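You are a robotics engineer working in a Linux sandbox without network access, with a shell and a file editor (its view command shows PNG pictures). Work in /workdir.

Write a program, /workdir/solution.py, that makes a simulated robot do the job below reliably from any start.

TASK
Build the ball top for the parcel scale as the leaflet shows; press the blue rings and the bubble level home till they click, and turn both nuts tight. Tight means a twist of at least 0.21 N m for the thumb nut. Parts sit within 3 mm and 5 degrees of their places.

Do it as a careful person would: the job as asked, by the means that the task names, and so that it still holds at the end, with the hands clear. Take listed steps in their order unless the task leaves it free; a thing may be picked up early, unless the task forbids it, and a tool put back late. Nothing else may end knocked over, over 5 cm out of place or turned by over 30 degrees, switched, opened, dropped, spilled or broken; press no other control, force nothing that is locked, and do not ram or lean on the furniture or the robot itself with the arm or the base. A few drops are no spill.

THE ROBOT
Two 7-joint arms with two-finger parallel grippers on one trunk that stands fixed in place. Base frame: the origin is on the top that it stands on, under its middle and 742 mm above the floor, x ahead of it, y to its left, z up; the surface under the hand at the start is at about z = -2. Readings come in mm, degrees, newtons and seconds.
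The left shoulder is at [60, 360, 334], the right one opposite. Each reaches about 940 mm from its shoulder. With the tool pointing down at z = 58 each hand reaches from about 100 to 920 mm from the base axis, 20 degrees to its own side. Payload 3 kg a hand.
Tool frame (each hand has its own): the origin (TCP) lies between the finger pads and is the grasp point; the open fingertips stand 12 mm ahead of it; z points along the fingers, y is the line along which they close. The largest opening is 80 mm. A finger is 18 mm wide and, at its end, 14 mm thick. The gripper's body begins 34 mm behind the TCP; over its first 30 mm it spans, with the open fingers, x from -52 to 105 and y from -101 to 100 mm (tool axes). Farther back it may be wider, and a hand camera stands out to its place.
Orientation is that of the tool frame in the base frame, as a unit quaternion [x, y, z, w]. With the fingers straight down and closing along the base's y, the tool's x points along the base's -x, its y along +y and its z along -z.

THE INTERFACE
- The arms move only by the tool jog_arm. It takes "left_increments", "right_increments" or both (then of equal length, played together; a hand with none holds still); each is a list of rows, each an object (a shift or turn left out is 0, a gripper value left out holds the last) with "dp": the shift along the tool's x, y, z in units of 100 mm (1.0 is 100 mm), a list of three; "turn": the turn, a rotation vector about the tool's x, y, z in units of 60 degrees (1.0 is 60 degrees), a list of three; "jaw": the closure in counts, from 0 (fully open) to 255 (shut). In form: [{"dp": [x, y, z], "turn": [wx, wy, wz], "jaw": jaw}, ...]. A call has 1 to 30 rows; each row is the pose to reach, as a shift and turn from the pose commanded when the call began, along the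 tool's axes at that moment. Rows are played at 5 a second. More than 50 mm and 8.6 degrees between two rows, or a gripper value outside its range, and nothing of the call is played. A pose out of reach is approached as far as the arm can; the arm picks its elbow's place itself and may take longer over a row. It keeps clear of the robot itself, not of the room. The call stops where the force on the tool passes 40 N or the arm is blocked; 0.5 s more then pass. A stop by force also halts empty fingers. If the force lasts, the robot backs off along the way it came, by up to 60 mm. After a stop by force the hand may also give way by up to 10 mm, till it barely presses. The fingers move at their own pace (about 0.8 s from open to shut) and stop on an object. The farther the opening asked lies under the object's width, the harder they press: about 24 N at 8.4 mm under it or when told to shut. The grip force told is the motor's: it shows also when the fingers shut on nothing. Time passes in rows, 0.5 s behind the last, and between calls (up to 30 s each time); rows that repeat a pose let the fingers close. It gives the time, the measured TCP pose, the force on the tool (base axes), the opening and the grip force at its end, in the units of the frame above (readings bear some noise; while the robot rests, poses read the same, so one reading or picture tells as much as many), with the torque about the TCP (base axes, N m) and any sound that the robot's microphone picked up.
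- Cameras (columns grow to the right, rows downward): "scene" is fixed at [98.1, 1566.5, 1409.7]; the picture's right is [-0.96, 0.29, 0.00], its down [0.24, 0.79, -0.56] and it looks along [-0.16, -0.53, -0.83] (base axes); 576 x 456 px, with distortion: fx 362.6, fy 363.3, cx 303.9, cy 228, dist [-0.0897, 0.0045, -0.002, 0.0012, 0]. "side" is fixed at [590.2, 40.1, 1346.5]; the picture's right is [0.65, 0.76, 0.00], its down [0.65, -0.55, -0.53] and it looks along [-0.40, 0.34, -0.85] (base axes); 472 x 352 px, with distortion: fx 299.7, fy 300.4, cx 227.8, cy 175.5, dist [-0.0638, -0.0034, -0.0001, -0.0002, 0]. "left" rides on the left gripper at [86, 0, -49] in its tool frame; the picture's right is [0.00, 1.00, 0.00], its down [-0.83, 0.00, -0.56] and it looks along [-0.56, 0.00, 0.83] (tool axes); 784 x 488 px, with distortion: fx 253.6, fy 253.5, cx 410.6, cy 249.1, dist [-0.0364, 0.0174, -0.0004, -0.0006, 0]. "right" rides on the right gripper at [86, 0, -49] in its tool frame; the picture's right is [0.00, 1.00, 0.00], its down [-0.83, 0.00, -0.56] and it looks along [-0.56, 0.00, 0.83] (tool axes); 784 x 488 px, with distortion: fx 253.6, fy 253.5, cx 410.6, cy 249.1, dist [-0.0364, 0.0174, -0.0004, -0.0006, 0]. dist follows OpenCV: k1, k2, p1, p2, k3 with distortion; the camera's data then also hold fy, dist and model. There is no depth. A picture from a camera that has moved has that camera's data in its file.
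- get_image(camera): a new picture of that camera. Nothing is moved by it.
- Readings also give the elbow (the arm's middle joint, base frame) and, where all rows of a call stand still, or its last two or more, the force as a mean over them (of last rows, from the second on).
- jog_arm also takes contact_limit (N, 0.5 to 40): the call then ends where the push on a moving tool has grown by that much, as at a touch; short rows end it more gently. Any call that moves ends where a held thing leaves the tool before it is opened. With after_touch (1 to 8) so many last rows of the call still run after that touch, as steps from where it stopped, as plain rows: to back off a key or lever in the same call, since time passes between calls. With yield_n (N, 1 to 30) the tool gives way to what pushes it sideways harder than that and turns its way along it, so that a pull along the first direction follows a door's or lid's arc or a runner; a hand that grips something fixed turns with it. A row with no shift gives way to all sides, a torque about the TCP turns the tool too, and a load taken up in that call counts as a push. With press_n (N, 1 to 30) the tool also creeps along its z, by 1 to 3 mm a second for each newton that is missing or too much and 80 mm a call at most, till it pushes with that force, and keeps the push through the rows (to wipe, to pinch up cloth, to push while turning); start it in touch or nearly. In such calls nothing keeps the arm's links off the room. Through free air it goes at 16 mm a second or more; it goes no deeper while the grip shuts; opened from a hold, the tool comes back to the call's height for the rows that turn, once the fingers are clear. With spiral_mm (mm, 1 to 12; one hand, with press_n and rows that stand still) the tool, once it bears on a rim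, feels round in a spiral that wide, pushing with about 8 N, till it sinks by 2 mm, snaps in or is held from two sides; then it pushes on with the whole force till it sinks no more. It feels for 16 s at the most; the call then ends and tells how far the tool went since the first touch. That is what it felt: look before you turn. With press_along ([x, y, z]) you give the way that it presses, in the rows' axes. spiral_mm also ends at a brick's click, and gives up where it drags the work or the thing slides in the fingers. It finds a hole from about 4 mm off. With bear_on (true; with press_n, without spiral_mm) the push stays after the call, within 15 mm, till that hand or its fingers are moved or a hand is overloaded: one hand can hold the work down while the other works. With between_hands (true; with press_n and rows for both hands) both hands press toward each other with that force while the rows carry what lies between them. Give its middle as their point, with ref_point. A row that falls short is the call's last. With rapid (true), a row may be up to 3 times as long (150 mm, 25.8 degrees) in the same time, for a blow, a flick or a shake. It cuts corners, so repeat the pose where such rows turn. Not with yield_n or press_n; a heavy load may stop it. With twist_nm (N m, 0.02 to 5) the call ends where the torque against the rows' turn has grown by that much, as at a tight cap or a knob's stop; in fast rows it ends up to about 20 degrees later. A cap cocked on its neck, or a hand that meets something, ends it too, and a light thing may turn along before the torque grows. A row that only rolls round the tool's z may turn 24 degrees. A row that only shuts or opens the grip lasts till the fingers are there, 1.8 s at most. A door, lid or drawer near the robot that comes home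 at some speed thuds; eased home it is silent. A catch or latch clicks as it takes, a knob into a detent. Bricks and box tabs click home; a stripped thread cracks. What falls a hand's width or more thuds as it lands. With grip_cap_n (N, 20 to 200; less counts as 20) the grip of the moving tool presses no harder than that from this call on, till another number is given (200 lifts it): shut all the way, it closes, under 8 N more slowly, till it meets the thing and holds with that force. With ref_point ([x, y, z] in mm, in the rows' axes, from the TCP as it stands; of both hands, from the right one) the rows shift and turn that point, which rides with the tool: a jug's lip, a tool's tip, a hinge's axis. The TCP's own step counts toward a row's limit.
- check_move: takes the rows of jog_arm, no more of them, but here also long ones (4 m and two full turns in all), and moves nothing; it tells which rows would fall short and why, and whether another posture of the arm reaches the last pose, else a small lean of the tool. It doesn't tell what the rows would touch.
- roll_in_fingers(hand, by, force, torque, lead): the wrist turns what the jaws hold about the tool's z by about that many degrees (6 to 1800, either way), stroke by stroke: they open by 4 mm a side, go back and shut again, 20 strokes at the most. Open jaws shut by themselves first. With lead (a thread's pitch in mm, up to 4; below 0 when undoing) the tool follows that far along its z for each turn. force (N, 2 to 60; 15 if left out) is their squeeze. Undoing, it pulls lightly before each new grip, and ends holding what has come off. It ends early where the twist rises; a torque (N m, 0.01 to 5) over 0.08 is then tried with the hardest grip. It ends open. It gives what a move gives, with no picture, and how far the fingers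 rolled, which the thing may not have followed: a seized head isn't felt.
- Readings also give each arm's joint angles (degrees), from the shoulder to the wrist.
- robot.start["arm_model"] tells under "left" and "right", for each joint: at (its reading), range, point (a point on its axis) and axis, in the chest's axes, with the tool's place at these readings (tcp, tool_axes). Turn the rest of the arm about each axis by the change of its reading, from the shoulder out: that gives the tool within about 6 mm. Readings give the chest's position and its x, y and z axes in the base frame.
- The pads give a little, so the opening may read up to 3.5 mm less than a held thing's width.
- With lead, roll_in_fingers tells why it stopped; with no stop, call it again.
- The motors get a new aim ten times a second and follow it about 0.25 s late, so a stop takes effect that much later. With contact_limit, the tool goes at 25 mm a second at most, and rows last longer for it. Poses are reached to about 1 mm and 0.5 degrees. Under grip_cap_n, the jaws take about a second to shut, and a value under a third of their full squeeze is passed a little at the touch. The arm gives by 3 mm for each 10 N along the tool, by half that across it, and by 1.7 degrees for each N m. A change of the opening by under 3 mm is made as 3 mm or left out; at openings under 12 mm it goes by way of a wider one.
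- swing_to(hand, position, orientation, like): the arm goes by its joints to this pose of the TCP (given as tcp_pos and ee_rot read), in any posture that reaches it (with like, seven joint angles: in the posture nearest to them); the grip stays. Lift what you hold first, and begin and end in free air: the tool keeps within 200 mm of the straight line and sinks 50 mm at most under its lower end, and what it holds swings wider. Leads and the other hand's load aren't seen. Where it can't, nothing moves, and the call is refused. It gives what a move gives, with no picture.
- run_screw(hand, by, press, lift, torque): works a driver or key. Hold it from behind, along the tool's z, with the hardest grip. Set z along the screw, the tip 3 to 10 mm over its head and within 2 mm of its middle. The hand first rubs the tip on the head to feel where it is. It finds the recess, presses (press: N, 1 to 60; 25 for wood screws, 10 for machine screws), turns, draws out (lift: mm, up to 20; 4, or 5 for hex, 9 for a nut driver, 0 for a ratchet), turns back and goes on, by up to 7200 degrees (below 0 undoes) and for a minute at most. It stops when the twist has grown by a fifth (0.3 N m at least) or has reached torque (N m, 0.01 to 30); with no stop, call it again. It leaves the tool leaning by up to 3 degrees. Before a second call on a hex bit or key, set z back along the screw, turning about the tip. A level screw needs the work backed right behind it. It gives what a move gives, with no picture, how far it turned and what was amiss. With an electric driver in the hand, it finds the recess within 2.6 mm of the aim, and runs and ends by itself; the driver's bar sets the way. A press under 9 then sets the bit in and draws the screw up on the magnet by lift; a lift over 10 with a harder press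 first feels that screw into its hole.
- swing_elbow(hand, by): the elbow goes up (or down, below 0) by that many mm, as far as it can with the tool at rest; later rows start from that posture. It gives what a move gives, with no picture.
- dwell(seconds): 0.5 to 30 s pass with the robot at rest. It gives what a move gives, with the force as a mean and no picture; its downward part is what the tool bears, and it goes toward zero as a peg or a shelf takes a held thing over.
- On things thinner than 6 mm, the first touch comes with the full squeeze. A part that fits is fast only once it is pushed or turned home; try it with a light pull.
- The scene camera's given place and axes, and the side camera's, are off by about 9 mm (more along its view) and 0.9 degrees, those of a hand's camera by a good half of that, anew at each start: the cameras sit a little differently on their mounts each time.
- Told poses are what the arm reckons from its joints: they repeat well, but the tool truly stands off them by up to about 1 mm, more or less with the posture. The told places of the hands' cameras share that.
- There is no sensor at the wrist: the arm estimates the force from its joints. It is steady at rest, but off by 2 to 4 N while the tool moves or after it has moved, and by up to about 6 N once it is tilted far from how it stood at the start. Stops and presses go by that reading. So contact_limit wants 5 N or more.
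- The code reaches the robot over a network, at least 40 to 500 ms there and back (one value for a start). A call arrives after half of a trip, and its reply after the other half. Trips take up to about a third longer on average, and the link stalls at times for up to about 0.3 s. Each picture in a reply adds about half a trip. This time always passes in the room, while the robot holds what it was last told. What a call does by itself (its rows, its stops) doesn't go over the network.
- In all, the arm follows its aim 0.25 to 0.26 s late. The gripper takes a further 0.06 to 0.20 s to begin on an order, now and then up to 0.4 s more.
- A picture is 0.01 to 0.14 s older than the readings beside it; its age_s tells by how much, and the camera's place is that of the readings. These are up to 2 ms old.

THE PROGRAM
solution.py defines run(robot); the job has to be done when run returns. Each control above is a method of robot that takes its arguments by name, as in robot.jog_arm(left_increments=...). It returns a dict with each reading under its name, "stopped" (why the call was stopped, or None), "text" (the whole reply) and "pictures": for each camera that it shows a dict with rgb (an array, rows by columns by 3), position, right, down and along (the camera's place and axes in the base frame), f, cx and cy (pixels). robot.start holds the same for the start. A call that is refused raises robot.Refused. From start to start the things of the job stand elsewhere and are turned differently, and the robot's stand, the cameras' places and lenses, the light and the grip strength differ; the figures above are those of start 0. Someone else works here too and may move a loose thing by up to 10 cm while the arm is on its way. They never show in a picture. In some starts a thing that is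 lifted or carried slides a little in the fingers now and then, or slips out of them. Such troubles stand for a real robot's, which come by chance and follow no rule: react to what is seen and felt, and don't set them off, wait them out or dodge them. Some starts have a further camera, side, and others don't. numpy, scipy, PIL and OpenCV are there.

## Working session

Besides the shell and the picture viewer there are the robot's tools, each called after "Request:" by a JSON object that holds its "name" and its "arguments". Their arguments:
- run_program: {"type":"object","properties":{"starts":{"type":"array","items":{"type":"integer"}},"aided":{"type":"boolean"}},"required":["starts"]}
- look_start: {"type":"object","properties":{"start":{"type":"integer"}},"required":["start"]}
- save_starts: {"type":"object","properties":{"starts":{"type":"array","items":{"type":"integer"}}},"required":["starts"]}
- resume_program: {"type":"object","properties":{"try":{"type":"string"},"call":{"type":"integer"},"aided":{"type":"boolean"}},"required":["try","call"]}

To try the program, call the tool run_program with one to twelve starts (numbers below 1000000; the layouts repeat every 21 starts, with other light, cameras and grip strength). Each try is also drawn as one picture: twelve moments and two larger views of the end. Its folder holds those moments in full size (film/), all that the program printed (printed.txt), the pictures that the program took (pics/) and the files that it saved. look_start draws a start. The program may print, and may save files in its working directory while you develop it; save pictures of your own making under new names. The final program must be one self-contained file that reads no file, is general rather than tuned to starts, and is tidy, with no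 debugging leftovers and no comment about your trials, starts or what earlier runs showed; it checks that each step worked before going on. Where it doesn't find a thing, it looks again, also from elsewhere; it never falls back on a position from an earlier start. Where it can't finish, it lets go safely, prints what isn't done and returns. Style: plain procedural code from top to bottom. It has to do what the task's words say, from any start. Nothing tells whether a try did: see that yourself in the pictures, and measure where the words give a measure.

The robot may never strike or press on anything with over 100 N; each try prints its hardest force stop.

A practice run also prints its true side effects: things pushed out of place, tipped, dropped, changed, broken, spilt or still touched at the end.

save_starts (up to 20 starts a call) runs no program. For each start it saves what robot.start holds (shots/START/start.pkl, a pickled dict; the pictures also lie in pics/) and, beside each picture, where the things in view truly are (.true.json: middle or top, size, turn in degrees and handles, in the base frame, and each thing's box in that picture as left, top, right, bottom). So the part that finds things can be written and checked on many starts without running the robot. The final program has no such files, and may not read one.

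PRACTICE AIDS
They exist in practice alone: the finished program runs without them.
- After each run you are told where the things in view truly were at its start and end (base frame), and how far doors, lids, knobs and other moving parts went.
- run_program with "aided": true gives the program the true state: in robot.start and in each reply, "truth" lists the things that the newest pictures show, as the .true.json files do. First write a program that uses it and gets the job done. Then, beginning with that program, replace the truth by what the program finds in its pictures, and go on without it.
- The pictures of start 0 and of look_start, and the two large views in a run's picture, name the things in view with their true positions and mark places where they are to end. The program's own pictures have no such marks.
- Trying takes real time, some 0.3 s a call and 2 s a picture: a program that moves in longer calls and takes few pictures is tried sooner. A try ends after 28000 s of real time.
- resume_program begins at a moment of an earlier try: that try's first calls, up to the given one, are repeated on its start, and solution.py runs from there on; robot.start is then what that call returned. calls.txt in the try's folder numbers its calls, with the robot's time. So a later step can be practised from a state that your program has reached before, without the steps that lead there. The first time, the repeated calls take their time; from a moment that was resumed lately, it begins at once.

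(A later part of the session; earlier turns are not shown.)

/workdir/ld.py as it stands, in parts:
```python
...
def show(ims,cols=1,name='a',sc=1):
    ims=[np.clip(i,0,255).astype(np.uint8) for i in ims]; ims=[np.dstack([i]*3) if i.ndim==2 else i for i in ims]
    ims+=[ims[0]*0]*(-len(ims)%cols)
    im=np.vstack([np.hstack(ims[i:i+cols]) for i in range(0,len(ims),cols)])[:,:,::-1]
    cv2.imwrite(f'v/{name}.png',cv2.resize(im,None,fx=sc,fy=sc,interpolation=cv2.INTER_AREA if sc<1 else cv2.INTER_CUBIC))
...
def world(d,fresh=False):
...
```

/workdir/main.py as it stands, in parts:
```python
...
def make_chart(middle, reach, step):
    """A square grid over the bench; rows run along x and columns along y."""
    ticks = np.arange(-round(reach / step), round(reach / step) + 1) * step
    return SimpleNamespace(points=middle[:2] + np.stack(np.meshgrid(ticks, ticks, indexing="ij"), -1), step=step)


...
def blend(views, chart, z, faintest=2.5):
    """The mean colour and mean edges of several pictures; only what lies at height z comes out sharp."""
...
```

```bash
cd /workdir && cat src/55_room.py src/60_parts.py
```

```text
# ---------------------------------------------------------------- the room

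def stereo_points(w, first, second):
    """Points on the edges in the room that two pictures agree on."""
    eye, other_eye = camera_pose(first)[0], camera_pose(second)[0]
    base, right, span = np.linalg.norm(other_eye - eye), unit(other_eye - eye), 160
    down = unit(np.cross(right, UP))
    lens = np.array([[250, 0, 500 + span], [0, 250, 500], [0, 0, 1]])
    to_rays = np.array([right, down, np.cross(right, down)]).T @ np.linalg.inv(lens)
    least = 250 * base / (eye[2] - w.bench + 40)
    pair = []
    for view, slide in ((first, 0), (second, least)):
        matrix = view.lens @ camera_pose(view)[1].T @ to_rays @ [[1, 0, -slide], [0, 1, 0], [0, 0, 1]]
        pair.append(cv2.warpPerspective(np.dstack([view.rgb, cv2.erode(view.uncovered, np.ones((5, 5)))]), matrix,
                                        (1000 + span, 1000), flags=cv2.WARP_INVERSE_MAP | 1))
    left, top, width, height = cv2.boundingRect(np.uint8(pair[0][:, span:, 3] > 0.99))
    one, two = (image[top:top + height, left:left + span + width] for image in pair)
    matcher = cv2.StereoSGBM_create(0, span, 3, P1=216, P2=1300, disp12MaxDiff=1, preFilterCap=63, uniquenessRatio=12,
                                    speckleWindowSize=40, speckleRange=1, mode=cv2.STEREO_SGBM_MODE_HH4)
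    slides = matcher.compute(*(np.uint8(np.minimum(image[..., :3], 255)) for image in (one, two))) / 16
    rows, columns = np.indices(slides.shape)
    two = sample(two, np.stack([columns - slides, rows], -1))
    good = (slides > 0) & (one[..., 3] * two[..., 3] > 0.99) & (cv2.blur(np.abs(one - two).sum(2), (3, 3)) < 30)
    good &= np.abs(cv2.Sobel(one, -1, 1, 0, scale=1 / 8)).max(2) > 3
    rays = np.c_[columns[good] + left, rows[good] + top, np.ones(good.sum())] @ to_rays.T
    return eye + rays * (250 * base / (least + slides[good]))[:, None]


def count_votes(clouds):
    """For each point of the clouds, how many of them have a point in the same small cube."""
    keys = [np.floor(cloud / 6 + 1000).astype(np.int64) @ [1, 2000, 4000000] for cloud in clouds]
    cubes, counts = np.unique(np.concatenate([np.unique(key) for key in keys]), return_counts=True)
    return counts[np.searchsorted(cubes, np.concatenate(keys))]


def find_boards(w, points):
    """A height map of the large leaning boards among the points, each as a clean plane."""
    boards, spots, points = np.zeros(MAP_SHAPE, np.float32), map_points(), points - w.bench * UP
    points = points[points[:, 2] > 60]
    taken = np.zeros(MAP_SHAPE, np.uint8)
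    taken[cells(points)] = 1
    labels, stats = cv2.connectedComponentsWithStats(grow(1 - grow(1 - grow(taken, 15), 30), 24))[1:3]
    for label in 1 + np.flatnonzero(stats[1:, cv2.CC_STAT_AREA] * CELL ** 2 > 10000):
        own = points[labels[cells(points)] == label]
        flat, weight = np.c_[own[:, :2], np.ones(len(own))], np.ones(len(own))
        for scale in (30, 15, 8, 5, 5):
            plane = np.linalg.lstsq(flat * weight[:, None], own[:, 2] * weight, rcond=None)[0]
            weight = 1 / (1 + ((flat @ plane - own[:, 2]) / scale) ** 2)
        if np.mean(weight > 0.3) > 0.6:
            own, foot, height = own[weight > 0.3], unit([-plane[1], plane[0]]), spots @ plane[:2] + plane[2]
            ends, top = np.percentile(own[:, :2] @ foot, [0.3, 99.7]), np.percentile(own[:, 2], 99.95) + 5
            within = (spots @ foot > ends[0]) & (spots @ foot < ends[1]) & (height > -4) & (height < top + 60)
            boards[within] = np.maximum(boards, np.clip(height, 4, top))[within]
    return boards


def find_wall(w, views, points):
    """The wall's normal and distance: the edge where it meets the bench, or else the line behind all points."""
    chart = make_chart(w.platter, 750, CELL)
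    edges = blend(views, chart, w.bench, faintest=2.0)[1]
    taken = np.zeros(MAP_SHAPE, np.float32)
    taken[cells(points)] = 1
    things = map_points()[(taken > 0) & (cv2.blur(taken, (5, 5)) > 0.2)] - w.platter[:2]
    lines = []
    for angle in np.radians(w.ahead + np.arange(-15, 15.1, 0.25)):
        normal = np.array([np.cos(angle), np.sin(angle)])
        hindmost = np.sort(things @ normal)[-15:][0]
        band = np.rint(((chart.points - w.platter[:2]) @ normal - hindmost) / CELL).astype(int) + 4
        near = (band >= 0) & (band < 45)
        length = np.bincount(band[near], np.maximum((edges[near] * np.exp(-2j * angle)).real - 0.2, 0), 45) * CELL
        if length.max() > 60:
            lines.append((length.max(), hindmost + (length.argmax() - 4) * CELL, normal))
        else:
            lines.append((-hindmost, hindmost, normal))
    w.dbg, depth, normal = max(lines, key=lambda found: found[0])
    return normal, depth + normal @ w.platter[:2]


def map_room(w, views):
    """Makes a height map of all that stands on the bench, and of the wall behind it."""
    eyes = [camera_pose(view)[0] for view in views]
    clouds = [stereo_points(w, views[i], views[j]) for i in range(len(views)) for j in range(i)
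              if 50 < np.linalg.norm(eyes[i] - eyes[j]) < 130 + 0.22 * eyes[i][2] and abs(eyes[i][2] - eyes[j][2]) < 80]
    clouds = [c[(c[:, 2] > w.bench - 8) & (np.linalg.norm(c[:, :2] - w.platter[:2], axis=1) < 900)] for c in clouds]
    points, votes = np.vstack(clouds), count_votes(clouds)
    w.tall = find_boards(w, points[votes >= 2])
    points = points[votes >= np.where(points[:, 2] > w.bench + 40, 4, 3)]
    for hand in SIDE:
        points = points[np.linalg.norm((points - shoulder(hand))[:, :2], axis=1) > 75 + 0.4 * points[:, 2]]
    w.room = np.zeros(MAP_SHAPE, np.float32)
    np.maximum.at(w.room, cells(points), points[:, 2] - w.bench)
    w.room = np.where(grow(w.tall, 9) > 0, w.tall, w.room)
    for view in views:
        mask_tall_things(w, view)
    w.wall = find_wall(w, views, points)
    w.room[map_points() @ w.wall[0] > w.wall[1]] = WALL_HEIGHT


def find_platter(w):
    """Looks over the bench from close to each shoulder till the platter shows; gives that picture."""
    for hand in SIDE:
        park(w, OTHER[hand])
        for height, distance, slant in ((HIGH_SURVEY, 400, 12), (470, 520, 22), (470, 300, 0)):
            for bearing in np.array([0, -40, 40]) * SIDE[hand]:
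                spot = shoulder(hand) + turn([0, 0, bearing]) @ [distance, 0, 0]
                view = look_at(w, hand, spot, height, bearing, slant)
                w.platter = view and spot_platter(w, view)
                if w.platter is not None:
                    return view
    return None


def look_round(w, hand, spots, height):
    views = []
    for x, y, yaw, slant in spots:
        spot = w.platter[:3] + turn([0, 0, w.ahead]) @ [x, y, 0]
        if np.linalg.norm(spot - shoulder(hand)) > 130:
            views.append(look_at(w, hand, spot, height, w.ahead + yaw, slant))
    return [view for view in views if view]


def measure_room(w, views):
    w.platter = fit_platter(w, views, w.platter, (20, 20, 20, 20, 0.001), calibrate=True)[0]
    w.bench = w.platter[2] - PLATTER_TOP
    for view in views:
        mask_robot(view)
    map_room(w, views)


def survey(w):
    """Finds the platter, the bench's height, the camera's mount and what is in the way; gives the closer pictures."""
    set_obstacles(w, np.full(MAP_SHAPE, TALLEST_THING))
    for hand in SIDE:
        shift_by(w, hand, max(TALLEST_THING + 50 - w.aim[hand][0][2], 0) * UP)
        park(w, hand)
    first = find_platter(w)
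    if not first:
        raise Unfinished("the platter wasn't found")
    w.main, askew = first.hand, 45 + 15 * SIDE[first.hand]
    w.ahead = (w.platter[3] + askew) % 90 - askew
    behind = (map_points() - w.platter[:2]) @ turn([0, 0, w.ahead])[:2, 0] > 270
    set_obstacles(w, np.where(behind, WALL_HEIGHT, TALLEST_THING))
    high = [first] + look_round(w, w.main, HIGH_SPOTS, HIGH_SURVEY)
    measure_room(w, high)
    set_obstacles(w, np.maximum(grow(w.room, 15) + 15, 120))
    low = look_round(w, w.main, LOW_SPOTS, LOW_SURVEY)
    for side in (-1, 1):
        low += look_round(w, w.main, np.array(GAP_SPOTS) * [1, side, side, 1], LOW_SURVEY + 70)
    measure_room(w, high + low)
    return low


# ---------------------------------------------------------------- finding the parts

def ramp(values, none, full):
    return np.clip((values - none) / (full - none), 0, 1)


def glint_score(views, chart, z):
    """How steadily a small bright glint shows at height z; a ball has one from every side."""
    score, total = 0, 0.05
    for view in views:
        size = 2 * int(2600 / (camera_pose(view)[0][2] - z)) + 3
        grey = view.rgb.min(2)
        glint = cv2.morphologyEx(grey, cv2.MORPH_TOPHAT, np.ones((size, size)))
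        glint, weight = flatten(view, chart, z, ramp(glint, 15, 50) * ramp(grey, 120, 170))
        near = cv2.dilate(glint, cv2.getStructuringElement(cv2.MORPH_ELLIPSE, (5, 5)))
        body = band_mean(flatten(view, chart, z, grey)[0], chart, 5, 9)
        alone = ramp(band_mean(glint, chart, 8, 14), 0.35, 0.1) * ramp(body, 175, 150) * ramp(body, 55, 80)
        score, total = score + weight * near * alone, total + weight
    return cv2.GaussianBlur(score / total, (0, 0), 1.2)


def part_score(w, kind, views, chart, base):
    """For each cell, from 0 to 1, how much it looks as if a round part stood there on that base height."""
    if kind == "ball":
        return np.max([glint_score(views, chart, base + z) for z in (19, 25)], 0)
    colour, edges, _ = blend(views, chart, base + KINDS[kind].height)
    grey = colour.mean(2) + 8
    red, green, blue = np.moveaxis(colour, 2, 0) / grey
    plain = ramp(np.ptp(colour, axis=2) / grey, 0.4, 0.2)
    if kind == "ring":
        tint = ramp(blue - red, 0.15, 0.4)
        shape = np.minimum(circle_score(edges, chart, 11.3), circle_score(edges, chart, 20))
        return shape * band_mean(tint, chart, 13, 18) * ramp(band_mean(tint, chart, 0, 5), 1.0, 0.7)
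    if kind == "nut":
        face = band_mean(grey, chart, 5, 11)
        dark = ramp(face / band_mean(grey, chart, 18, 23), 0.85, 0.65)
        even = ramp(band_mean(grey ** 2, chart, 5, 11) / face ** 2, 1.04, 1.01)
        holed = ramp(band_mean(grey, chart, 0, 3) / face, 1.15, 1.0)
        return circle_score(edges, chart, 14.3) * dark * even * holed * band_mean(plain, chart, 0, 12)
    if kind == "level":
        tint = ramp(green - blue, 0.1, 0.25) * ramp(green - red, -0.05, 0.02)
        return band_mean(tint, chart, 2, 6) * (1 - band_mean(tint, chart, 11, 16))
    collar = np.minimum(circle_score(edges, chart, 13), circle_score(edges, chart, 16.5))
    flange = circle_score(blend(views, chart, base + 23)[1], chart, 19)
    metal = ramp(band_mean(grey, chart, 13.5, 16) / band_mean(grey, chart, 22, 26), 0.7, 0.9)
    return (collar + np.minimum(collar, flange)) / 1.5 * metal * band_mean(plain, chart, 0, 17) ** 3


def bar_poses(w, views, chart):
    """The poses of long orange patches of the bar's size, each with a score."""
    colour = blend(views, chart, w.bench + 20)[0]
    red, green, blue = np.moveaxis(colour, 2, 0) / (colour.mean(2) + 8)
    orange = cv2.morphologyEx(np.uint8((red - blue > 0.6) & (green - blue > 0.15)), cv2.MORPH_CLOSE, np.ones((5, 5)))
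    for outline in cv2.findContours(orange.T.copy(), cv2.RETR_EXTERNAL, cv2.CHAIN_APPROX_NONE)[0]:
        middle, sides, yaw = cv2.minAreaRect(outline)
        score = 1 - abs(max(sides) * chart.step - 2 * BAR_HALF) / 60 - abs(min(sides) * chart.step - 25) / 50
        middle = chart.points[0, 0] + np.array(middle) * chart.step
        yield np.array([*middle, w.bench, yaw + 90 * (sides[0] < sides[1]), 0]), score


def part_contour(kind, view, pose):
    """The edges of a part that a picture shows, in the part's own frame."""
    if kind == "bar":
        corners = [(x * BAR_HALF, y * 10, 26) for x, y in ((1, 1), (-1, 1), (-1, -1), (1, -1))]
        return np.vstack([line(corners[i - 1], corners[i], 30 if i % 2 else 12) for i in range(4)]
                         + [circle((x, 0, 26), 3.5, 16) for x in (-BAR_HOLE, BAR_HOLE)])
    if kind == "ball":
        sight = unit((camera_pose(view)[0] - pose[:3]) @ pose_axes(pose) - 12.5 * UP)
        across = unit(np.cross(sight, [1, 0, 0]))
        return circle((0, 0, 0), 12.55) @ np.array([across, np.cross(sight, across), sight]) + [12.5 * UP, 0 * UP]
    return np.vstack([circle((0, 0, z), radius, int(8 + 2 * radius)) for radius, z in KINDS[kind].rims])


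def fit_part(kind, views, pose, spread, reaches):
    return fit_pose(views, lambda view, guess: part_contour(kind, view, guess), pose, spread, reaches)


def likeliest_shift(kind, views, pose, shifts, spread):
    """The pose, of those shifted so, whose contour runs best along the pictures' edges, and how well it does."""
    score = -0.05 * np.log1p(((shifts / spread) ** 2).sum(1))
    for view in views:
        points, tangents = placed(part_contour(kind, view, pose), pose).transpose(1, 0, 2)
        along = unit(project(view, points + 0.1 * tangents) - project(view, points)) @ [1j, 1]
        edges = as_planes(edge_field(view.rgb, 3.0) * view.clear)
        met = (sample(edges, project(view, points + shifts[:, None])) * as_planes(-along ** 2)).sum(2)
        score += met.mean(1) / len(views)
    return np.concatenate([pose[:3] + shifts[score.argmax()], pose[3:]]), score.max()


def shift_grid(*reaches, step=0.5):
    return np.stack(np.meshgrid(*(np.arange(-r, r + step / 2, step) for r in reaches)), -1).reshape(-1, 3)


def footprint(kind, pose, points, margin=0.0):
    """Which of the points on the bench a part covers."""
    local = np.abs((points - pose[:2]) @ turn([0, 0, pose[3]])[:2, :2])
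    if kind == "bar":
        return (local < [BAR_HALF + margin, KINDS[kind].radius + margin]).all(-1)
    return np.hypot(local[..., 0], local[..., 1]) < KINDS[kind].radius + margin


def spot_parts(w, kind, views, chart, count, free=1.0):
    """The likeliest poses of a kind of part on a chart, each with its score."""
    if kind == "bar":
        return sorted(bar_poses(w, views, chart), key=lambda found: -found[1])[:count]
    places, scores = peaks(part_score(w, kind, views, chart, w.bench) * free, chart, 1.4 * KINDS[kind].radius, count)
    return [(np.array([*place, w.bench, 0, 0]), score) for place, score in zip(places, scores)]


def list_parts(w, views, middle, reach):
    """Renews the list of the loose parts round a place from several pictures."""
    chart = make_chart(middle, reach + 25, 1.25)
    free = ~platter_footprint(w, chart.points, 8) & (w.room[cells(chart.points)] < 70)
    free &= np.abs(chart.points - middle[:2]).max(2) < reach
    for x, y, z, radius in FIXED_SPHERES[FIXED_SPHERES[:, 2] < 50]:
        free &= np.linalg.norm(chart.points - [x, y], axis=2) > radius
    w.parts = [part for part in w.parts if np.abs(part.pose[:2] - middle[:2]).max() > reach - 100 * (part.kind == "bar")]
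    for part in w.parts + w.rejects:
        free &= ~footprint(part.kind, part.pose, chart.points, 5)
    for kind in ("bar", "ring", "level", "nut", "cup", "ball"):
        wanted = len(KINDS[kind].spots) - sum(part.kind == kind for part in w.parts + w.built)
        for pose, score in spot_parts(w, kind, views, chart, wanted, free) if wanted > 0 else ():
            if score > 0.45:
                near = sorted(views, key=lambda view: -flatten(view, make_chart(pose, 20, 5), w.bench)[1].mean())[:5]
                if kind == "ball":
                    pose = likeliest_shift(kind, near, pose, shift_grid(5, 5, 4, step=1) + 3 * UP, 5)[0]
                pose, share = fit_part(kind, near, pose, (4, 4, 4 if kind == "ball" else 1, 6, 0.01), (3, 2, 2))
                w.parts.append(SimpleNamespace(kind=kind, pose=pose, score=score, share=share))
                free &= ~footprint(kind, pose, chart.points, 5)


def note_obstacles(w, but=None):
    """Renews the height map from the room, the platter and all the parts but one."""
    heights, points = w.room.copy(), map_points()
    heights[platter_footprint(w, points, 1)] = PLATTER_TOP
    for stud in STUDS:
        heights[np.linalg.norm(points - on_platter(w, stud)[:2], axis=2) < 5] = STUD_TOP
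    for part in w.built:
        part.pose = np.array([*on_platter(w, part.spot, KINDS[part.kind].seat), w.platter[3], 0])
    for part in w.parts + w.built:
        if part is not but:
            covered = footprint(part.kind, part.pose, points, 1)
            heights[covered] = np.maximum(heights[covered], part.pose[2] - w.bench + KINDS[part.kind].height)
    set_obstacles(w, heights)
```

```bash
cd /workdir && cat src/70_pick.py src/80_place.py src/90_run.py solution.py log.py ld.py
```

```text
# ---------------------------------------------------------------- picking up

def make_hold(kind, hand, pose, tool):
    """How a part at that pose lies in a hand at that pose."""
    return SimpleNamespace(kind=kind, hand=hand, offset=(pose[:3] - tool[0]) @ tool[1], axes=tool[1].T @ pose_axes(pose))


def held_pose(hold, tool):
    along = (tool[1] @ hold.axes)[:, 0]
    return np.array([*(tool[0] + tool[1] @ hold.offset), heading(along), -np.degrees(np.arcsin(along[2]))])


def tool_for(hold, base, yaw):
    """The tool's pose that has the held part upright with its base at that place."""
    axes = turn([0, 0, yaw]) @ hold.axes.T
    return base - axes @ hold.offset, axes


def tip_depth(axes):
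    """How far the fingers' lowest corner lies under the TCP."""
    return FINGERTIP * abs(axes[2, 2]) + 9 * abs(axes[2, 0])


def base_height(w, hold):
    return held_pose(hold, pose_of(w, hold.hand))[2] - w.bench


def note_load(w, hold):
    kind = KINDS[hold.kind]
    middles = np.arange(-100, 101, 10) if hold.kind == "bar" else [0]
    outline = np.vstack([circle((x, 0, z), kind.radius + 2, 8)[:, 0] for x in middles for z in (0, kind.height)])
    w.load[hold.hand] = hold.offset + outline @ hold.axes.T


def release_height(hold):
    """How low the part's base can be taken before it is seated or the fingertips meet something."""
    place, axes = tool_for(hold, np.zeros(3), 0)
    floor = {"ball": 42.0, "nut": 56.0}.get(hold.kind, PLATTER_TOP)
    return max(KINDS[hold.kind].seat, floor + 2 - place[2] + tip_depth(axes))


def plan_setting(w, hold, spot):
    """From which side to bring a held part to its spot, or None."""
    yaws = np.arange(0, 360, 180 if hold.kind == "bar" else 10)
    base = on_platter(w, spot, release_height(hold))
    places, axes = map(np.array, zip(*(tool_for(hold, base, w.platter[3] + yaw) for yaw in yaws)))
    off_middle = np.linalg.norm((places + axes @ CAMERA_IN_TOOL - w.platter[:3])[:, :2], axis=1)
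    plan = best_pose(w, hold.hand, places, axes, (off_middle / 150) ** 2, KINDS[hold.kind].width + 9,
                     KINDS[hold.kind].entry + HOVER - release_height(hold), unwound=hold.kind == "nut")
    if plan:
        plan.yaw = yaws[plan.index]
    return plan


def plan_grasp(w, part, hand, pitch):
    """The best way for a hand to grasp a part with that pitch, or None."""
    kind, bar, options = KINDS[part.kind], part.kind == "bar", []
    for yaw in part.pose[3] + np.arange(0, 360, 180 if bar else 10):
        axes = tool_axes(yaw, pitch)
        for slide in (0, 25, -25, 50, -50, 70, -70) if bar else (0,):
            for rise in (0, 3):
                offset = [slide, 0, kind.grip - FINGERTIP + tip_depth(axes) + rise]
                options.append((part.pose[:3] + turn([0, 0, yaw]) @ offset, axes, rise / 2 + abs(slide) / 12, yaw))
    places, axes, costs, yaws = map(np.array, zip(*options))
    plan = best_pose(w, hand, places, axes, costs, 2 * kind.radius + 12, LIFT)
    if not plan or plan.cost > 4:
        narrow = best_pose(w, hand, places, axes, costs + 1.5, 2 * kind.radius + 6, LIFT)
        plan = min(filter(None, (plan, narrow)), key=lambda option: option.cost, default=None)
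    if plan:
        plan.yaw = yaws[plan.index] - part.pose[3]
        plan.hold = make_hold(part.kind, hand, np.array([*part.pose[:3], yaws[plan.index], 0]), (plan.place, plan.axes))
    return plan


def choose_grasp(w, part, spot):
    """The best grasp of either hand; it is direct if the part can go to its spot without being put down first."""
    note_obstacles(w, but=part)
    best = None
    for hand in (w.main, OTHER[w.main]):
        for pitch in (0, 12, -12, 24, -24, 36, 48):
            extra = abs(pitch) / 5 + 4 * (hand != w.main)
            plan = None if best and best.cost < extra + 0.5 else plan_grasp(w, part, hand, pitch)
            if plan:
                setting = abs(pitch) <= KINDS[part.kind].lean and plan_setting(w, plan.hold, spot)
                plan.direct = bool(setting)
                plan.cost += extra + (max(setting.cost - 4, 0) if setting else 6)
                best = plan if not best or plan.cost < best.cost else best
    note_obstacles(w)
    return best


def use_hand(w, hand):
    """Gets the other arm out of the way, and measures this hand's camera mount on the platter if that's still due."""
    park(w, OTHER[hand])
    if not w.mount[hand].any():
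        bearing = heading(w.platter[:3] - shoulder(hand))
        views = [look_at(w, hand, w.platter, height, bearing + yaw, 22) for height, yaw in ((330, 0), (240, -30), (240, 30))]
        if any(views):
            fit_platter(w, list(filter(None, views)), w.platter, (0.3, 0.3, 0.3, 0.1, 0.001), calibrate=True)


def spot_again(w, part, view):
    """The pose of a part in a close picture, or None if it isn't about where it was."""
    pose = part.pose
    if part.kind == "bar":
        pose = likeliest_shift("bar", [view], pose, shift_grid(5, 5, 0), 3)[0]
        pose, share = fit_part("bar", [view], pose, (3, 3, 1, 2, 0.01), (5, 3, 2))
        return pose if share > 0.6 else None
    score = part_score(w, part.kind, [view], make_chart(pose, 35, 1.25), pose[2])[22:35, 22:35].max()
    pose, fit = likeliest_shift(part.kind, [view], pose, shift_grid(7, 7, 0), 3)
    pose, share = fit_part(part.kind, [view], pose, (2, 2, 0.5, 0.01, 0.01), (2, 2))
    w.robot.note("   seen again", part.kind, round(score, 2), round(fit, 2), round(share, 2), pose[:3] - part.pose[:3])
    return pose if score > 0.15 else None


def feel_down(w, hand, depth, speed=12.0):
    """Lowers the hand slowly; tells whether it went all the way without touching anything."""
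    return shift_by(w, hand, -depth * UP, speed=speed, contact_limit=6)


def grip(w, hand):
    play(w, hand, [{"jaw": 255}] * 2)
    return w.reading[hand + "_opening"]


def holding(w, hold):
    return abs(w.reading[hold.hand + "_opening"] - KINDS[hold.kind].width) < 4 and "left the tool" not in w.reading["text"]


def let_go(w, hand, opening, rise):
    play(w, hand, [{"jaw": jaw_counts(opening)}] * 3)
    w.load[hand] = np.zeros((0, 3))
    shift_by(w, hand, rise * UP, speed=100)


def pick_up(w, part, grasp):
    """Looks at the part from close above, grasps it and lifts it; gives how it is held, or None."""
    hand = grasp.hand
    use_hand(w, hand)
    set_opening(w, hand, grasp.opening)
    pose = spot_again(w, part, take_picture(w, hand)) if swing(w, hand, grasp.joints) else None
    if pose is None:
        return None
    part.pose = pose
    place, axes = tool_for(grasp.hold, pose[:3], pose[3] + grasp.yaw)
    outline = place + hand_outline(grasp.opening) @ axes.T
    free = np.clip((w.hand_maps[2][cells(outline)] + w.bench - outline[:, 2]).max() + 5, 12, LIFT - 10)
    move(w, hand, place + (free + 8) * UP, axes, speed=80)
    steer(w, hand, place + free * UP, axes, speed=30)
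    feel_down(w, hand, pose_of(w, hand)[0][2] - place[2], speed=16)
    if pose_of(w, hand)[0][2] < place[2] + 4:
        if w.reading["stopped"]:
            shift_by(w, hand, 1.5 * UP)
        grip(w, hand)
        hold = make_hold(part.kind, hand, pose + [0, 0, 0, grasp.yaw, 0], pose_of(w, hand))
        hold.offset[1] = 0
        if holding(w, hold):
            w.parts = [other for other in w.parts if other is not part]
            note_load(w, hold)
            note_obstacles(w)
            shift_by(w, hand, LIFT * UP, speed=80)
            if holding(w, hold):
                return hold
    let_go(w, hand, grasp.opening, place[2] + LIFT - w.aim[hand][0][2])
    return None


# ---------------------------------------------------------------- setting in

def see_held(w, hold, view):
    """Measures anew how the part lies in the fingers, where it may have slid or tilted."""
    expected = held_pose(hold, view.tool)
    if hold.kind != "ball":
        shifts = shift_grid(8, 0, 8, step=0.4) @ turn([0, 0, expected[3]]).T
        tries = [likeliest_shift(hold.kind, [view], expected + [0, 0, 0, 0, tilt], shifts, 2) for tilt in (0,)]
        pose, fit = max(tries, key=lambda found: found[1])
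        pose, share = fit_part(hold.kind, [view], pose, (1, 0.5, 1, 1 if hold.kind == "bar" else 0.01, 1), (3, 2))
        w.robot.note("   held", hold.kind, round(fit, 2), round(share, 2), (pose - expected)[:3] @ pose_axes(expected), (pose - expected)[3:])
    corners = project(view, view.tool[0] + w.load[hold.hand] @ view.tool[1].T).clip(-2000, 3000)
    cv2.fillConvexPoly(view.clear, cv2.convexHull(np.rint(corners).astype(np.int32)), 0)


def track_platter(w, view):
    """Measures the platter's pose anew; tells whether it was about where it had been."""
    pose, share = fit_platter(w, [view], w.platter, (5, 5, 1, 3, 0.001))
    w.robot.note("   platter", round(share, 2), pose[:4] - w.platter[:4])
    if share > 0.5:
        w.platter = pose
    return share > 0.5


def bring_over(w, hold, spot):
    """Carries a part to just above its spot and lines it up by eye; tells whether that worked."""
    hand, entry, plan = hold.hand, KINDS[hold.kind].entry, plan_setting(w, hold, spot)
    if not plan or not swing(w, hand, plan.joints):
        return False
    for go, height in ((move, 18), (steer, 10), (steer, 4)):
        if height > 4:
            view = take_picture(w, hand)
            see_held(w, hold, view)
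            if not holding(w, hold) or not track_platter(w, view):
                return False
        if not go(w, hand, *tool_for(hold, on_platter(w, spot, entry + height), w.platter[3] + plan.yaw), speed=3 * height + 10):
            return False
    w.robot.note("   off", held_pose(hold, pose_of(w, hand))[:3] - on_platter(w, spot, entry))
    return True


def press(w, hand, force, spiral=None):
    """Presses straight down, feeling round in a spiral if one is given; tells whether something clicked."""
    options = {"spiral_mm": spiral} if spiral else {}
    play(w, hand, [{}] * 6, press_n=force, press_along=(-UP @ w.aim[hand][1]).tolist(), **options)
    return clicked(w)


def clicked(w):
    return any(sound in str(w.reading.get("heard")) for sound in ("snap", "click"))


def insert(w, hold):
    """Lowers a lined-up part into its place, feeling for the way in if it catches; tells whether it went in."""
    kind, lowest = KINDS[hold.kind], release_height(hold)
    feel_down(w, hold.hand, base_height(w, hold) - lowest)
    w.robot.note("   base", round(base_height(w, hold), 1))
    if base_height(w, hold) > max(kind.entry - 2.5, lowest + 2):
        press(w, hold.hand, 6, spiral=3)
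        if hold.kind != "nut":
            feel_down(w, hold.hand, base_height(w, hold) - lowest)
        w.robot.note("   base", round(base_height(w, hold), 1))
    return holding(w, hold) and base_height(w, hold) < max(kind.entry - 2.5, lowest + 2)


def roll_room(w, hand, opening):
    """How far the tool can roll about its axis from here, backward and forward."""
    (place, axes), room = w.aim[hand], []
    for way in (-1, 1):
        joints, angle = joints_of(w, hand), 0
        while angle < 360:
            rolled = axes @ turn([0, 0, way * (angle + 10)])
            joints, reached = solve_joints(hand, joints, place, rolled, 4)
            spare = np.minimum(joints - JOINT_RANGE[0], JOINT_RANGE[1] - joints)[0]
            if (not reached or (spare < [3, 3, 3, 2, 3, 3, 20]).any() or arm_gap(w, hand, joints) < 3
                    or hand_room(w, place[None], rolled[None], hand_outline(opening)[FINGER_POINTS:]) < 3):
                break
            angle += 10
        room.append(angle)
    return room


def roll(w, hand, angle, step=22.0, **options):
    count = min(int(abs(angle) / step) + 1, 30)
    return play(w, hand, [{"turn": [0, 0, angle * k / count / 60]} for k in range(1, count + 1)], **options)


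def tighten(w, hold, spot):
    """Runs a nut down its stud stroke by stroke till it resists hard enough; tells whether it does."""
    hand, opening, turned = hold.hand, KINDS["nut"].width + 10, 0
    start = pose_of(w, hand)[0][2]
    while turned < 12 * 360:
        stroke = roll_room(w, hand, opening)[1]
        free = roll(w, hand, stroke, twist_nm=0.3)
        turned += stroke
        loaded = w.reading[hand + "_moment"][2]
        set_opening(w, hand, opening)
        w.robot.note("   stroke", stroke, turned, loaded - w.reading[hand + "_moment"][2])
        if not free and turned > 5 * 360:
            return True
        yaw = heading(-w.aim[hand][1][:, 0])
        move(w, hand, np.append(on_platter(w, spot)[:2], start - 1 - min(turned / 360, 7)), tool_axes(yaw))
        roll(w, hand, -(roll_room(w, hand, opening)[0] // 30 * 30))
        grip(w, hand)
    return False


def set_in(w, hold, spot):
    """Puts a held part in its place and lets go; tells whether that felt right."""
    hand, kind = hold.hand, KINDS[hold.kind]
    if not bring_over(w, hold, spot) or not insert(w, hold):
        return False
    done = True
    if hold.kind in ("ring", "level"):
        done = clicked(w) or press(w, hand, 28, spiral=2)
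        w.robot.note("   pressed", done, round(base_height(w, hold), 1))
    if hold.kind == "nut":
        done = tighten(w, hold, spot)
    let_go(w, hand, kind.width + 9, kind.entry + HOVER - base_height(w, hold))
    take_picture(w, hand)
    return done


# ---------------------------------------------------------------- the job

def new_world(robot):
    w = SimpleNamespace(robot=robot, reading=robot.start, bench=-4.0, random=np.random.default_rng(0),
                        mount={hand: np.zeros(6) for hand in SIDE}, load={hand: np.zeros((0, 3)) for hand in SIDE},
                        built=[], parts=[], rejects=[], tall=np.zeros(MAP_SHAPE, np.float32))
    w.aim = {hand: pose_of(w, hand) for hand in SIDE}
    return w


def take_stock(w):
    """Surveys the bench, and takes the platter and the parts out of the room's map, since they will move."""
    list_parts(w, survey(w), w.platter, 540)
    points = map_points()
    w.room[(w.room < 3.5) | platter_footprint(w, points, 8)] = 0
    for part in w.parts:
        w.room[footprint(part.kind, part.pose, points, 8) & (w.tall == 0) & (w.room < WALL_HEIGHT)] = 0
    note_obstacles(w)


def build_step(w, kind, spot):
    part = min((part for part in w.parts if part.kind == kind), key=lambda part: -part.score)
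    grasp = choose_grasp(w, part, spot)
    w.robot.note("STEP", kind, spot, part.pose, grasp and (grasp.hand, round(grasp.cost, 1), grasp.direct, grasp.opening))
    hold = pick_up(w, part, grasp)
    if not set_in(w, hold, spot):
        w.robot.note("FAILED")
        if holding(w, hold):
            raise Unfinished(kind)
    w.built.append(SimpleNamespace(kind=kind, spot=spot))


def build(w):
    for kind in KINDS:
        for spot in KINDS[kind].spots:
            if not any(part.kind == kind and part.spot == spot for part in w.built):
                w.robot.save(w)
                build_step(w, kind, spot)
import sys,os; sys.path.insert(0,'/workdir')
from main import *
from log import Log,restore
def run(robot):
    robot=Log(robot); w=new_world(robot)
    if robot.start['time']>5: restore(w,open('/workdir/resume.txt').read().strip()); note_obstacles(w)
    else: take_stock(w)
    build(w)
"""dev: logging proxy round the robot; saves views with readings"""
import numpy as np, pickle, time
np.set_printoptions(precision=1,suppress=True,linewidth=200)
class Log:
    def __init__(s,robot):
        s._r=robot; s.Refused=robot.Refused; s.start=robot.start
        if 'left_tcp_pos' not in s.start: s.start=robot.dwell(seconds=.5)
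        s.last=s.start; s.f=open('log.txt','w'); s.n=0; s.t0=time.time(); s.meta=[]
    def note(s,*a): print(*a,file=s.f,flush=True)
    def save(s,w):
        import zlib
        d={k:v for k,v in w.__dict__.items() if k not in('robot','hand_maps','arm_map')}; d['reading']={k:v for k,v in w.reading.items() if k!='pictures'}
        open(f'state{s.n}.z','wb').write(zlib.compress(pickle.dumps(d),1)); s.note('saved',s.n)
    def __getattr__(s,name):
        def call(**kw):
            s.n+=1
            h=kw.get('hand') or kw.get('camera') or ('left' if 'left_increments' in kw else 'right')
            try: r=getattr(s._r,name)(**kw)
            except s.Refused as e: s.note(s.n,name,h,'REFUSED',e,np.array(kw.get('position',0)),np.array(kw.get('like',0))); raise
            if name=='get_image':
                p=r['pictures'][h]
                s.meta.append(dict(n=s.n,hand=h,pic={k:v for k,v in p.items() if k!='rgb'},reading={k:v for k,v in s.last.items() if k.startswith(('left_','right_'))},truth=r.get('truth')))
                pickle.dump(s.meta,open('meta.pkl','wb')); s.note(s.n,'pic',len(s.meta)-1,h)
            elif h+'_tcp_pos' in r:
                s.last=r
                extra=[l.replace('the commanded pose','cp').replace('the force on the tool','F')[:110] for l in r['text'].split('\n') if not l.startswith(('left_','right_','chest','time','head','left joints','right joints','stops so far'))]
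                s.note(s.n,f"{r['time']:.0f}s/{time.time()-s.t0:.0f}",name[:5],h[0],*[f'{k[:5]}={v}' for k,v in kw.items() if isinstance(v,(int,float))],np.array(r[h+'_tcp_pos']),'F',np.array(r[h+'_wrist_force']).round().astype(int),'Mz',r[h+'_moment'][2],'op',r[h+'_opening'],'q',np.round(r[h+'_joint angles']).astype(int),
                       ('dq %.0f'%np.abs(np.array(kw['like'])-r[h+'_joint angles']).max()) if 'like' in kw else '',*extra)
            return r
        return call
def restore(w,f,keep=('reading',)):
    import zlib
    w.__dict__.update({k:v for k,v in pickle.loads(zlib.decompress(open(f,'rb').read())).items() if k not in keep})
"""dev: load a run's views"""
import pickle,glob,cv2,numpy as np,time,sys
from main import *
from tr import truth
np.set_printoptions(precision=2,suppress=True,linewidth=170)
def load(d,count=None):
    meta=pickle.load(open(d+'/meta.pkl','rb'))[:count]
    f=sorted(glob.glob(d+'/pics/*left.png')+glob.glob(d+'/pics/*right.png'),key=lambda s:int(s.split('/')[-1].split('_')[0])); f=[x for x in f if '/000_' not in x]
    w=new_world(SimpleNamespace(start=meta[0]['reading'])); views=[]
    for m,x in zip(meta,f):
        w.reading=m['reading']; h=m['hand']
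        v=make_view(w,h,dict(m['pic'],rgb=cv2.imread(x)[:,:,::-1])); v.meta=m; v.file=x; views.append(v)
    return w,views
def show(ims,cols=1,name='a',sc=1):
    ims=[np.clip(i,0,255).astype(np.uint8) for i in ims]; ims=[np.dstack([i]*3) if i.ndim==2 else i for i in ims]
    ims+=[ims[0]*0]*(-len(ims)%cols)
    im=np.vstack([np.hstack(ims[i:i+cols]) for i in range(0,len(ims),cols)])[:,:,::-1]
    cv2.imwrite(f'v/{name}.png',cv2.resize(im,None,fx=sc,fy=sc,interpolation=cv2.INTER_AREA if sc<1 else cv2.INTER_CUBIC))
def ready(d):
    w,V=load(d)
    for v in V:
        w.platter=spot_platter(w,v)
        if w.platter is not None: break
    w.platter=fit_platter(w,V,w.platter,(20,20,20,20,.001),calibrate=True)[0]; w.bench=w.platter[2]-30
    return w,V
def hcol(H): return cv2.applyColorMap(np.clip(np.sqrt(np.maximum(H,0))*13,0,255).astype(np.uint8),cv2.COLORMAP_TURBO)[...,::-1]*(H>0)[...,None]
def roomim(w,H=None,step=2,u=(-300,520),v=750):
    H=w.room if H is None else H
    U,Vv=np.meshgrid(np.arange(u[1],u[0],-step),np.arange(v,-v,-step),indexing='ij')
    P=w.platter[:2]+np.stack([U,Vv],-1)@turn([0,0,w.ahead])[:2,:2].T
    im=hcol(H)
    if 0:
        L=np.zeros(MAP_SHAPE,bool); L[cells(w.dbg[1])]=1; im[L&(H<=0)]=70
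    return np.ascontiguousarray(im[cells(P)])
def world(d,fresh=False):
    "the state after the survey, cached"
    import os
    w,V=load(d); n=[i for i,v in enumerate(V) if v.told_place[2]<300]; V=V[:n[0]] if n else V
    hi=[v for v in V if v.told_place[2]>450]; low=[v for v in V if v.told_place[2]<=450]; f=d+'/world.pkl'
    if os.path.exists(f) and not fresh:
        s=pickle.load(open(f,'rb')); w.mount['left'][:]=s.pop('m'); w.__dict__.update(s)
        for v in V: mask_robot(v); mask_tall_things(w,v)
    else:
        for v in V:
            w.platter=spot_platter(w,v)
            if w.platter is not None: break
        w.ahead=(w.platter[3]+60)%90-60; w.main='left'
        w.platter=fit_platter(w,hi,w.platter,(20,20,20,20,.001),calibrate=True)[0]; print(d,'high',w.platter,w.mount['left'])
        measure_room(w,V); print('    all',w.platter,w.mount['left'],'tall',w.tall.max())
        pickle.dump(dict(m=w.mount['left'],**{k:getattr(w,k) for k in 'platter ahead main bench room tall wall'.split()}),open(f,'wb'))
    return w,low,hi
```

```bash
cd /workdir; cat t8.py t9.py tr.py mont.py; ls runs
```

```text
from ld import *
NAME={'cup':'ball cup','ball':'steel ball','ring':'retaining ring','level':'bubble level','nut':'thumb nut','bar':'stop bar'}
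for d in sys.argv[1:]:
    w,V,hi=world(d); T={(t['name'],tuple(t['centre'])) for v in V+hi for t in v.meta['truth']}; t0=time.time()
    list_parts(w,V,w.platter,540); t1=time.time(); note_obstacles(w); print(d,len(w.parts),round(t1-t0,1),round(time.time()-t1,1))
    for p in w.parts:
        L=np.array([c for n,c in T if n==NAME[p.kind]]+[(9e3,0,0)]); e=p.pose[:3]+UP*KINDS[p.kind].height/2-L; e=e[np.linalg.norm(e,axis=1).argmin()]
        print(p.kind,f'{p.score*100:.0f}/{p.share*100:.0f}',e.round(1) if abs(e).max()<10 else f'z{p.pose[2]-w.bench:.1f}',end='; ')
    print()
from ld import *
import main
for d in sys.argv[1:]:
    w,V,hi=world(d); main.survey=lambda w:V; take_stock(w); print(d)
    for kind in KINDS:
        for spot in KINDS[kind].spots:
            p=max((p for p in w.parts if p.kind==kind),key=lambda p:p.score); t=time.time(); g=choose_grasp(w,p,spot)
            print(kind,p.pose[:2].round(),g and f"{g.hand[0]} c{g.cost:.1f} p{np.degrees(np.arcsin(g.axes[2,0])):.0f}"+' relay'*(not g.direct),f'{time.time()-t:.0f}s',end='; ')
            w.parts=[q for q in w.parts if q is not p]; w.built.append(SimpleNamespace(kind=kind,spot=spot))
    print()
import json, glob
def truth(i):
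    out={}
    for f in glob.glob(f'shots/{i}/pics/*.true.json'):
        for x in json.load(open(f))['things']:
            out[(x['name'],tuple(x['centre']))]=x
    return list(out.values())
if __name__=='__main__':
    from collections import Counter
    for i in range(23):
        t=truth(i)
        print(i, dict(Counter(x['name'] for x in t)), [(x['name'],x['tilt'],x['size']) for x in t if x['tilt'] and x['name']!='steel ball'])
    print(set((x['name'],tuple(x['size'])) for i in range(23) for x in truth(i)))
    print(set(k for i in range(23) for x in truth(i) for k in x))
import cv2,glob,sys,numpy as np
# mont.py dir first count [crop x0 y0 x1 y1 scale cols]
a=sys.argv; f=sorted(glob.glob(a[1]+'/pics/*left.png')+glob.glob(a[1]+'/pics/*right.png'),key=lambda s:int(s.split('/')[-1].split('_')[0])); f=[x for x in f if '/000_' not in x][int(a[2]):][:int(a[3])]
x0,y0,x1,y1,sc,cols=[float(v) for v in a[4:]] if len(a)>4 else (0,0,784,488,.6,3)
ims=[]
for x in f:
    im=cv2.resize(cv2.imread(x)[::-1,::-1][int(y0):int(y1),int(x0):int(x1)],None,fx=sc,fy=sc,interpolation=cv2.INTER_AREA if sc<1 else cv2.INTER_CUBIC)
    im=(255*(im/255)**.75).astype(np.uint8); cv2.putText(im,x.split('/')[-1][:-4],(3,14),0,.5,(0,255,255)); ims.append(im)
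cols=int(cols); ims+=[ims[0]*0]*(-len(ims)%cols)
cv2.imwrite('v/a.png',np.vstack([np.hstack(ims[i:i+cols]) for i in range(0,len(ims),cols)]))
003_start7
005_start1
006_start1
007_start1
008_start1
009_start1
010_start1
011_start1
012_start5
012_start8
013_start0
013_start1
013_start10
013_start11
013_start2
013_start26
013_start29
013_start3
013_start4
013_start48
013_start7
013_start9
014_start48
014_start5
014_start8
014_start9
```

View /workdir/start0/pics/000_side.png

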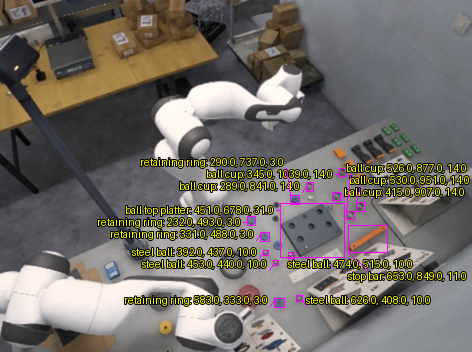

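```bash
cd /workdir && cat > t10.py <<'E'
from ld import *
ims=[]
for d in sys.argv[1:]:
    w,V,hi=world(d); T={(t['name'],tuple(t['centre'])) for v in V+hi for t in v.meta['truth']}
    B=sorted(c for n,c in T if n=='steel ball')[:5]; print(d,w.bench,B,[ (n,c) for n,c in T if 'tray' in n])
    for c in B+[B[0]]*(5-len(B)):
        ch=make_chart(np.array(c,float),50,.5); ims.append(blend(V,ch,w.bench+8)[0][::-1,::-1])
show(ims,5,'a',1.2)
E
python t10.py runs/014_start8 runs/014_start9 runs/014_start5 runs/014_start48
```

```text
runs/014_start8 -8.814798754458359 [(232.0, -128.0, 4.0), (393.0, 205.0, 4.0), (422.0, -17.0, 10.0), (475.0, -133.0, 4.0), (582.0, -197.0, 4.0)] []
runs/014_start9 -6.284993698805454 [(335.0, 402.0, 7.0), (351.0, 510.0, 7.0), (451.0, 321.0, 7.0), (576.0, 310.0, 13.0), (636.0, 483.0, 7.0)] []
runs/014_start5 -3.210076676071747 [(266.0, 60.0, 10.0), (360.0, 34.0, 10.0), (440.0, -25.0, 10.0), (470.0, 367.0, 15.0), (553.0, 61.0, 10.0)] []
runs/014_start48 -9.09216945716178 [(399.0, 666.0, 4.0), (507.0, 671.0, 4.0), (511.0, 209.0, 4.0), (558.0, 138.0, 4.0), (586.0, 374.0, 9.0)] []
```

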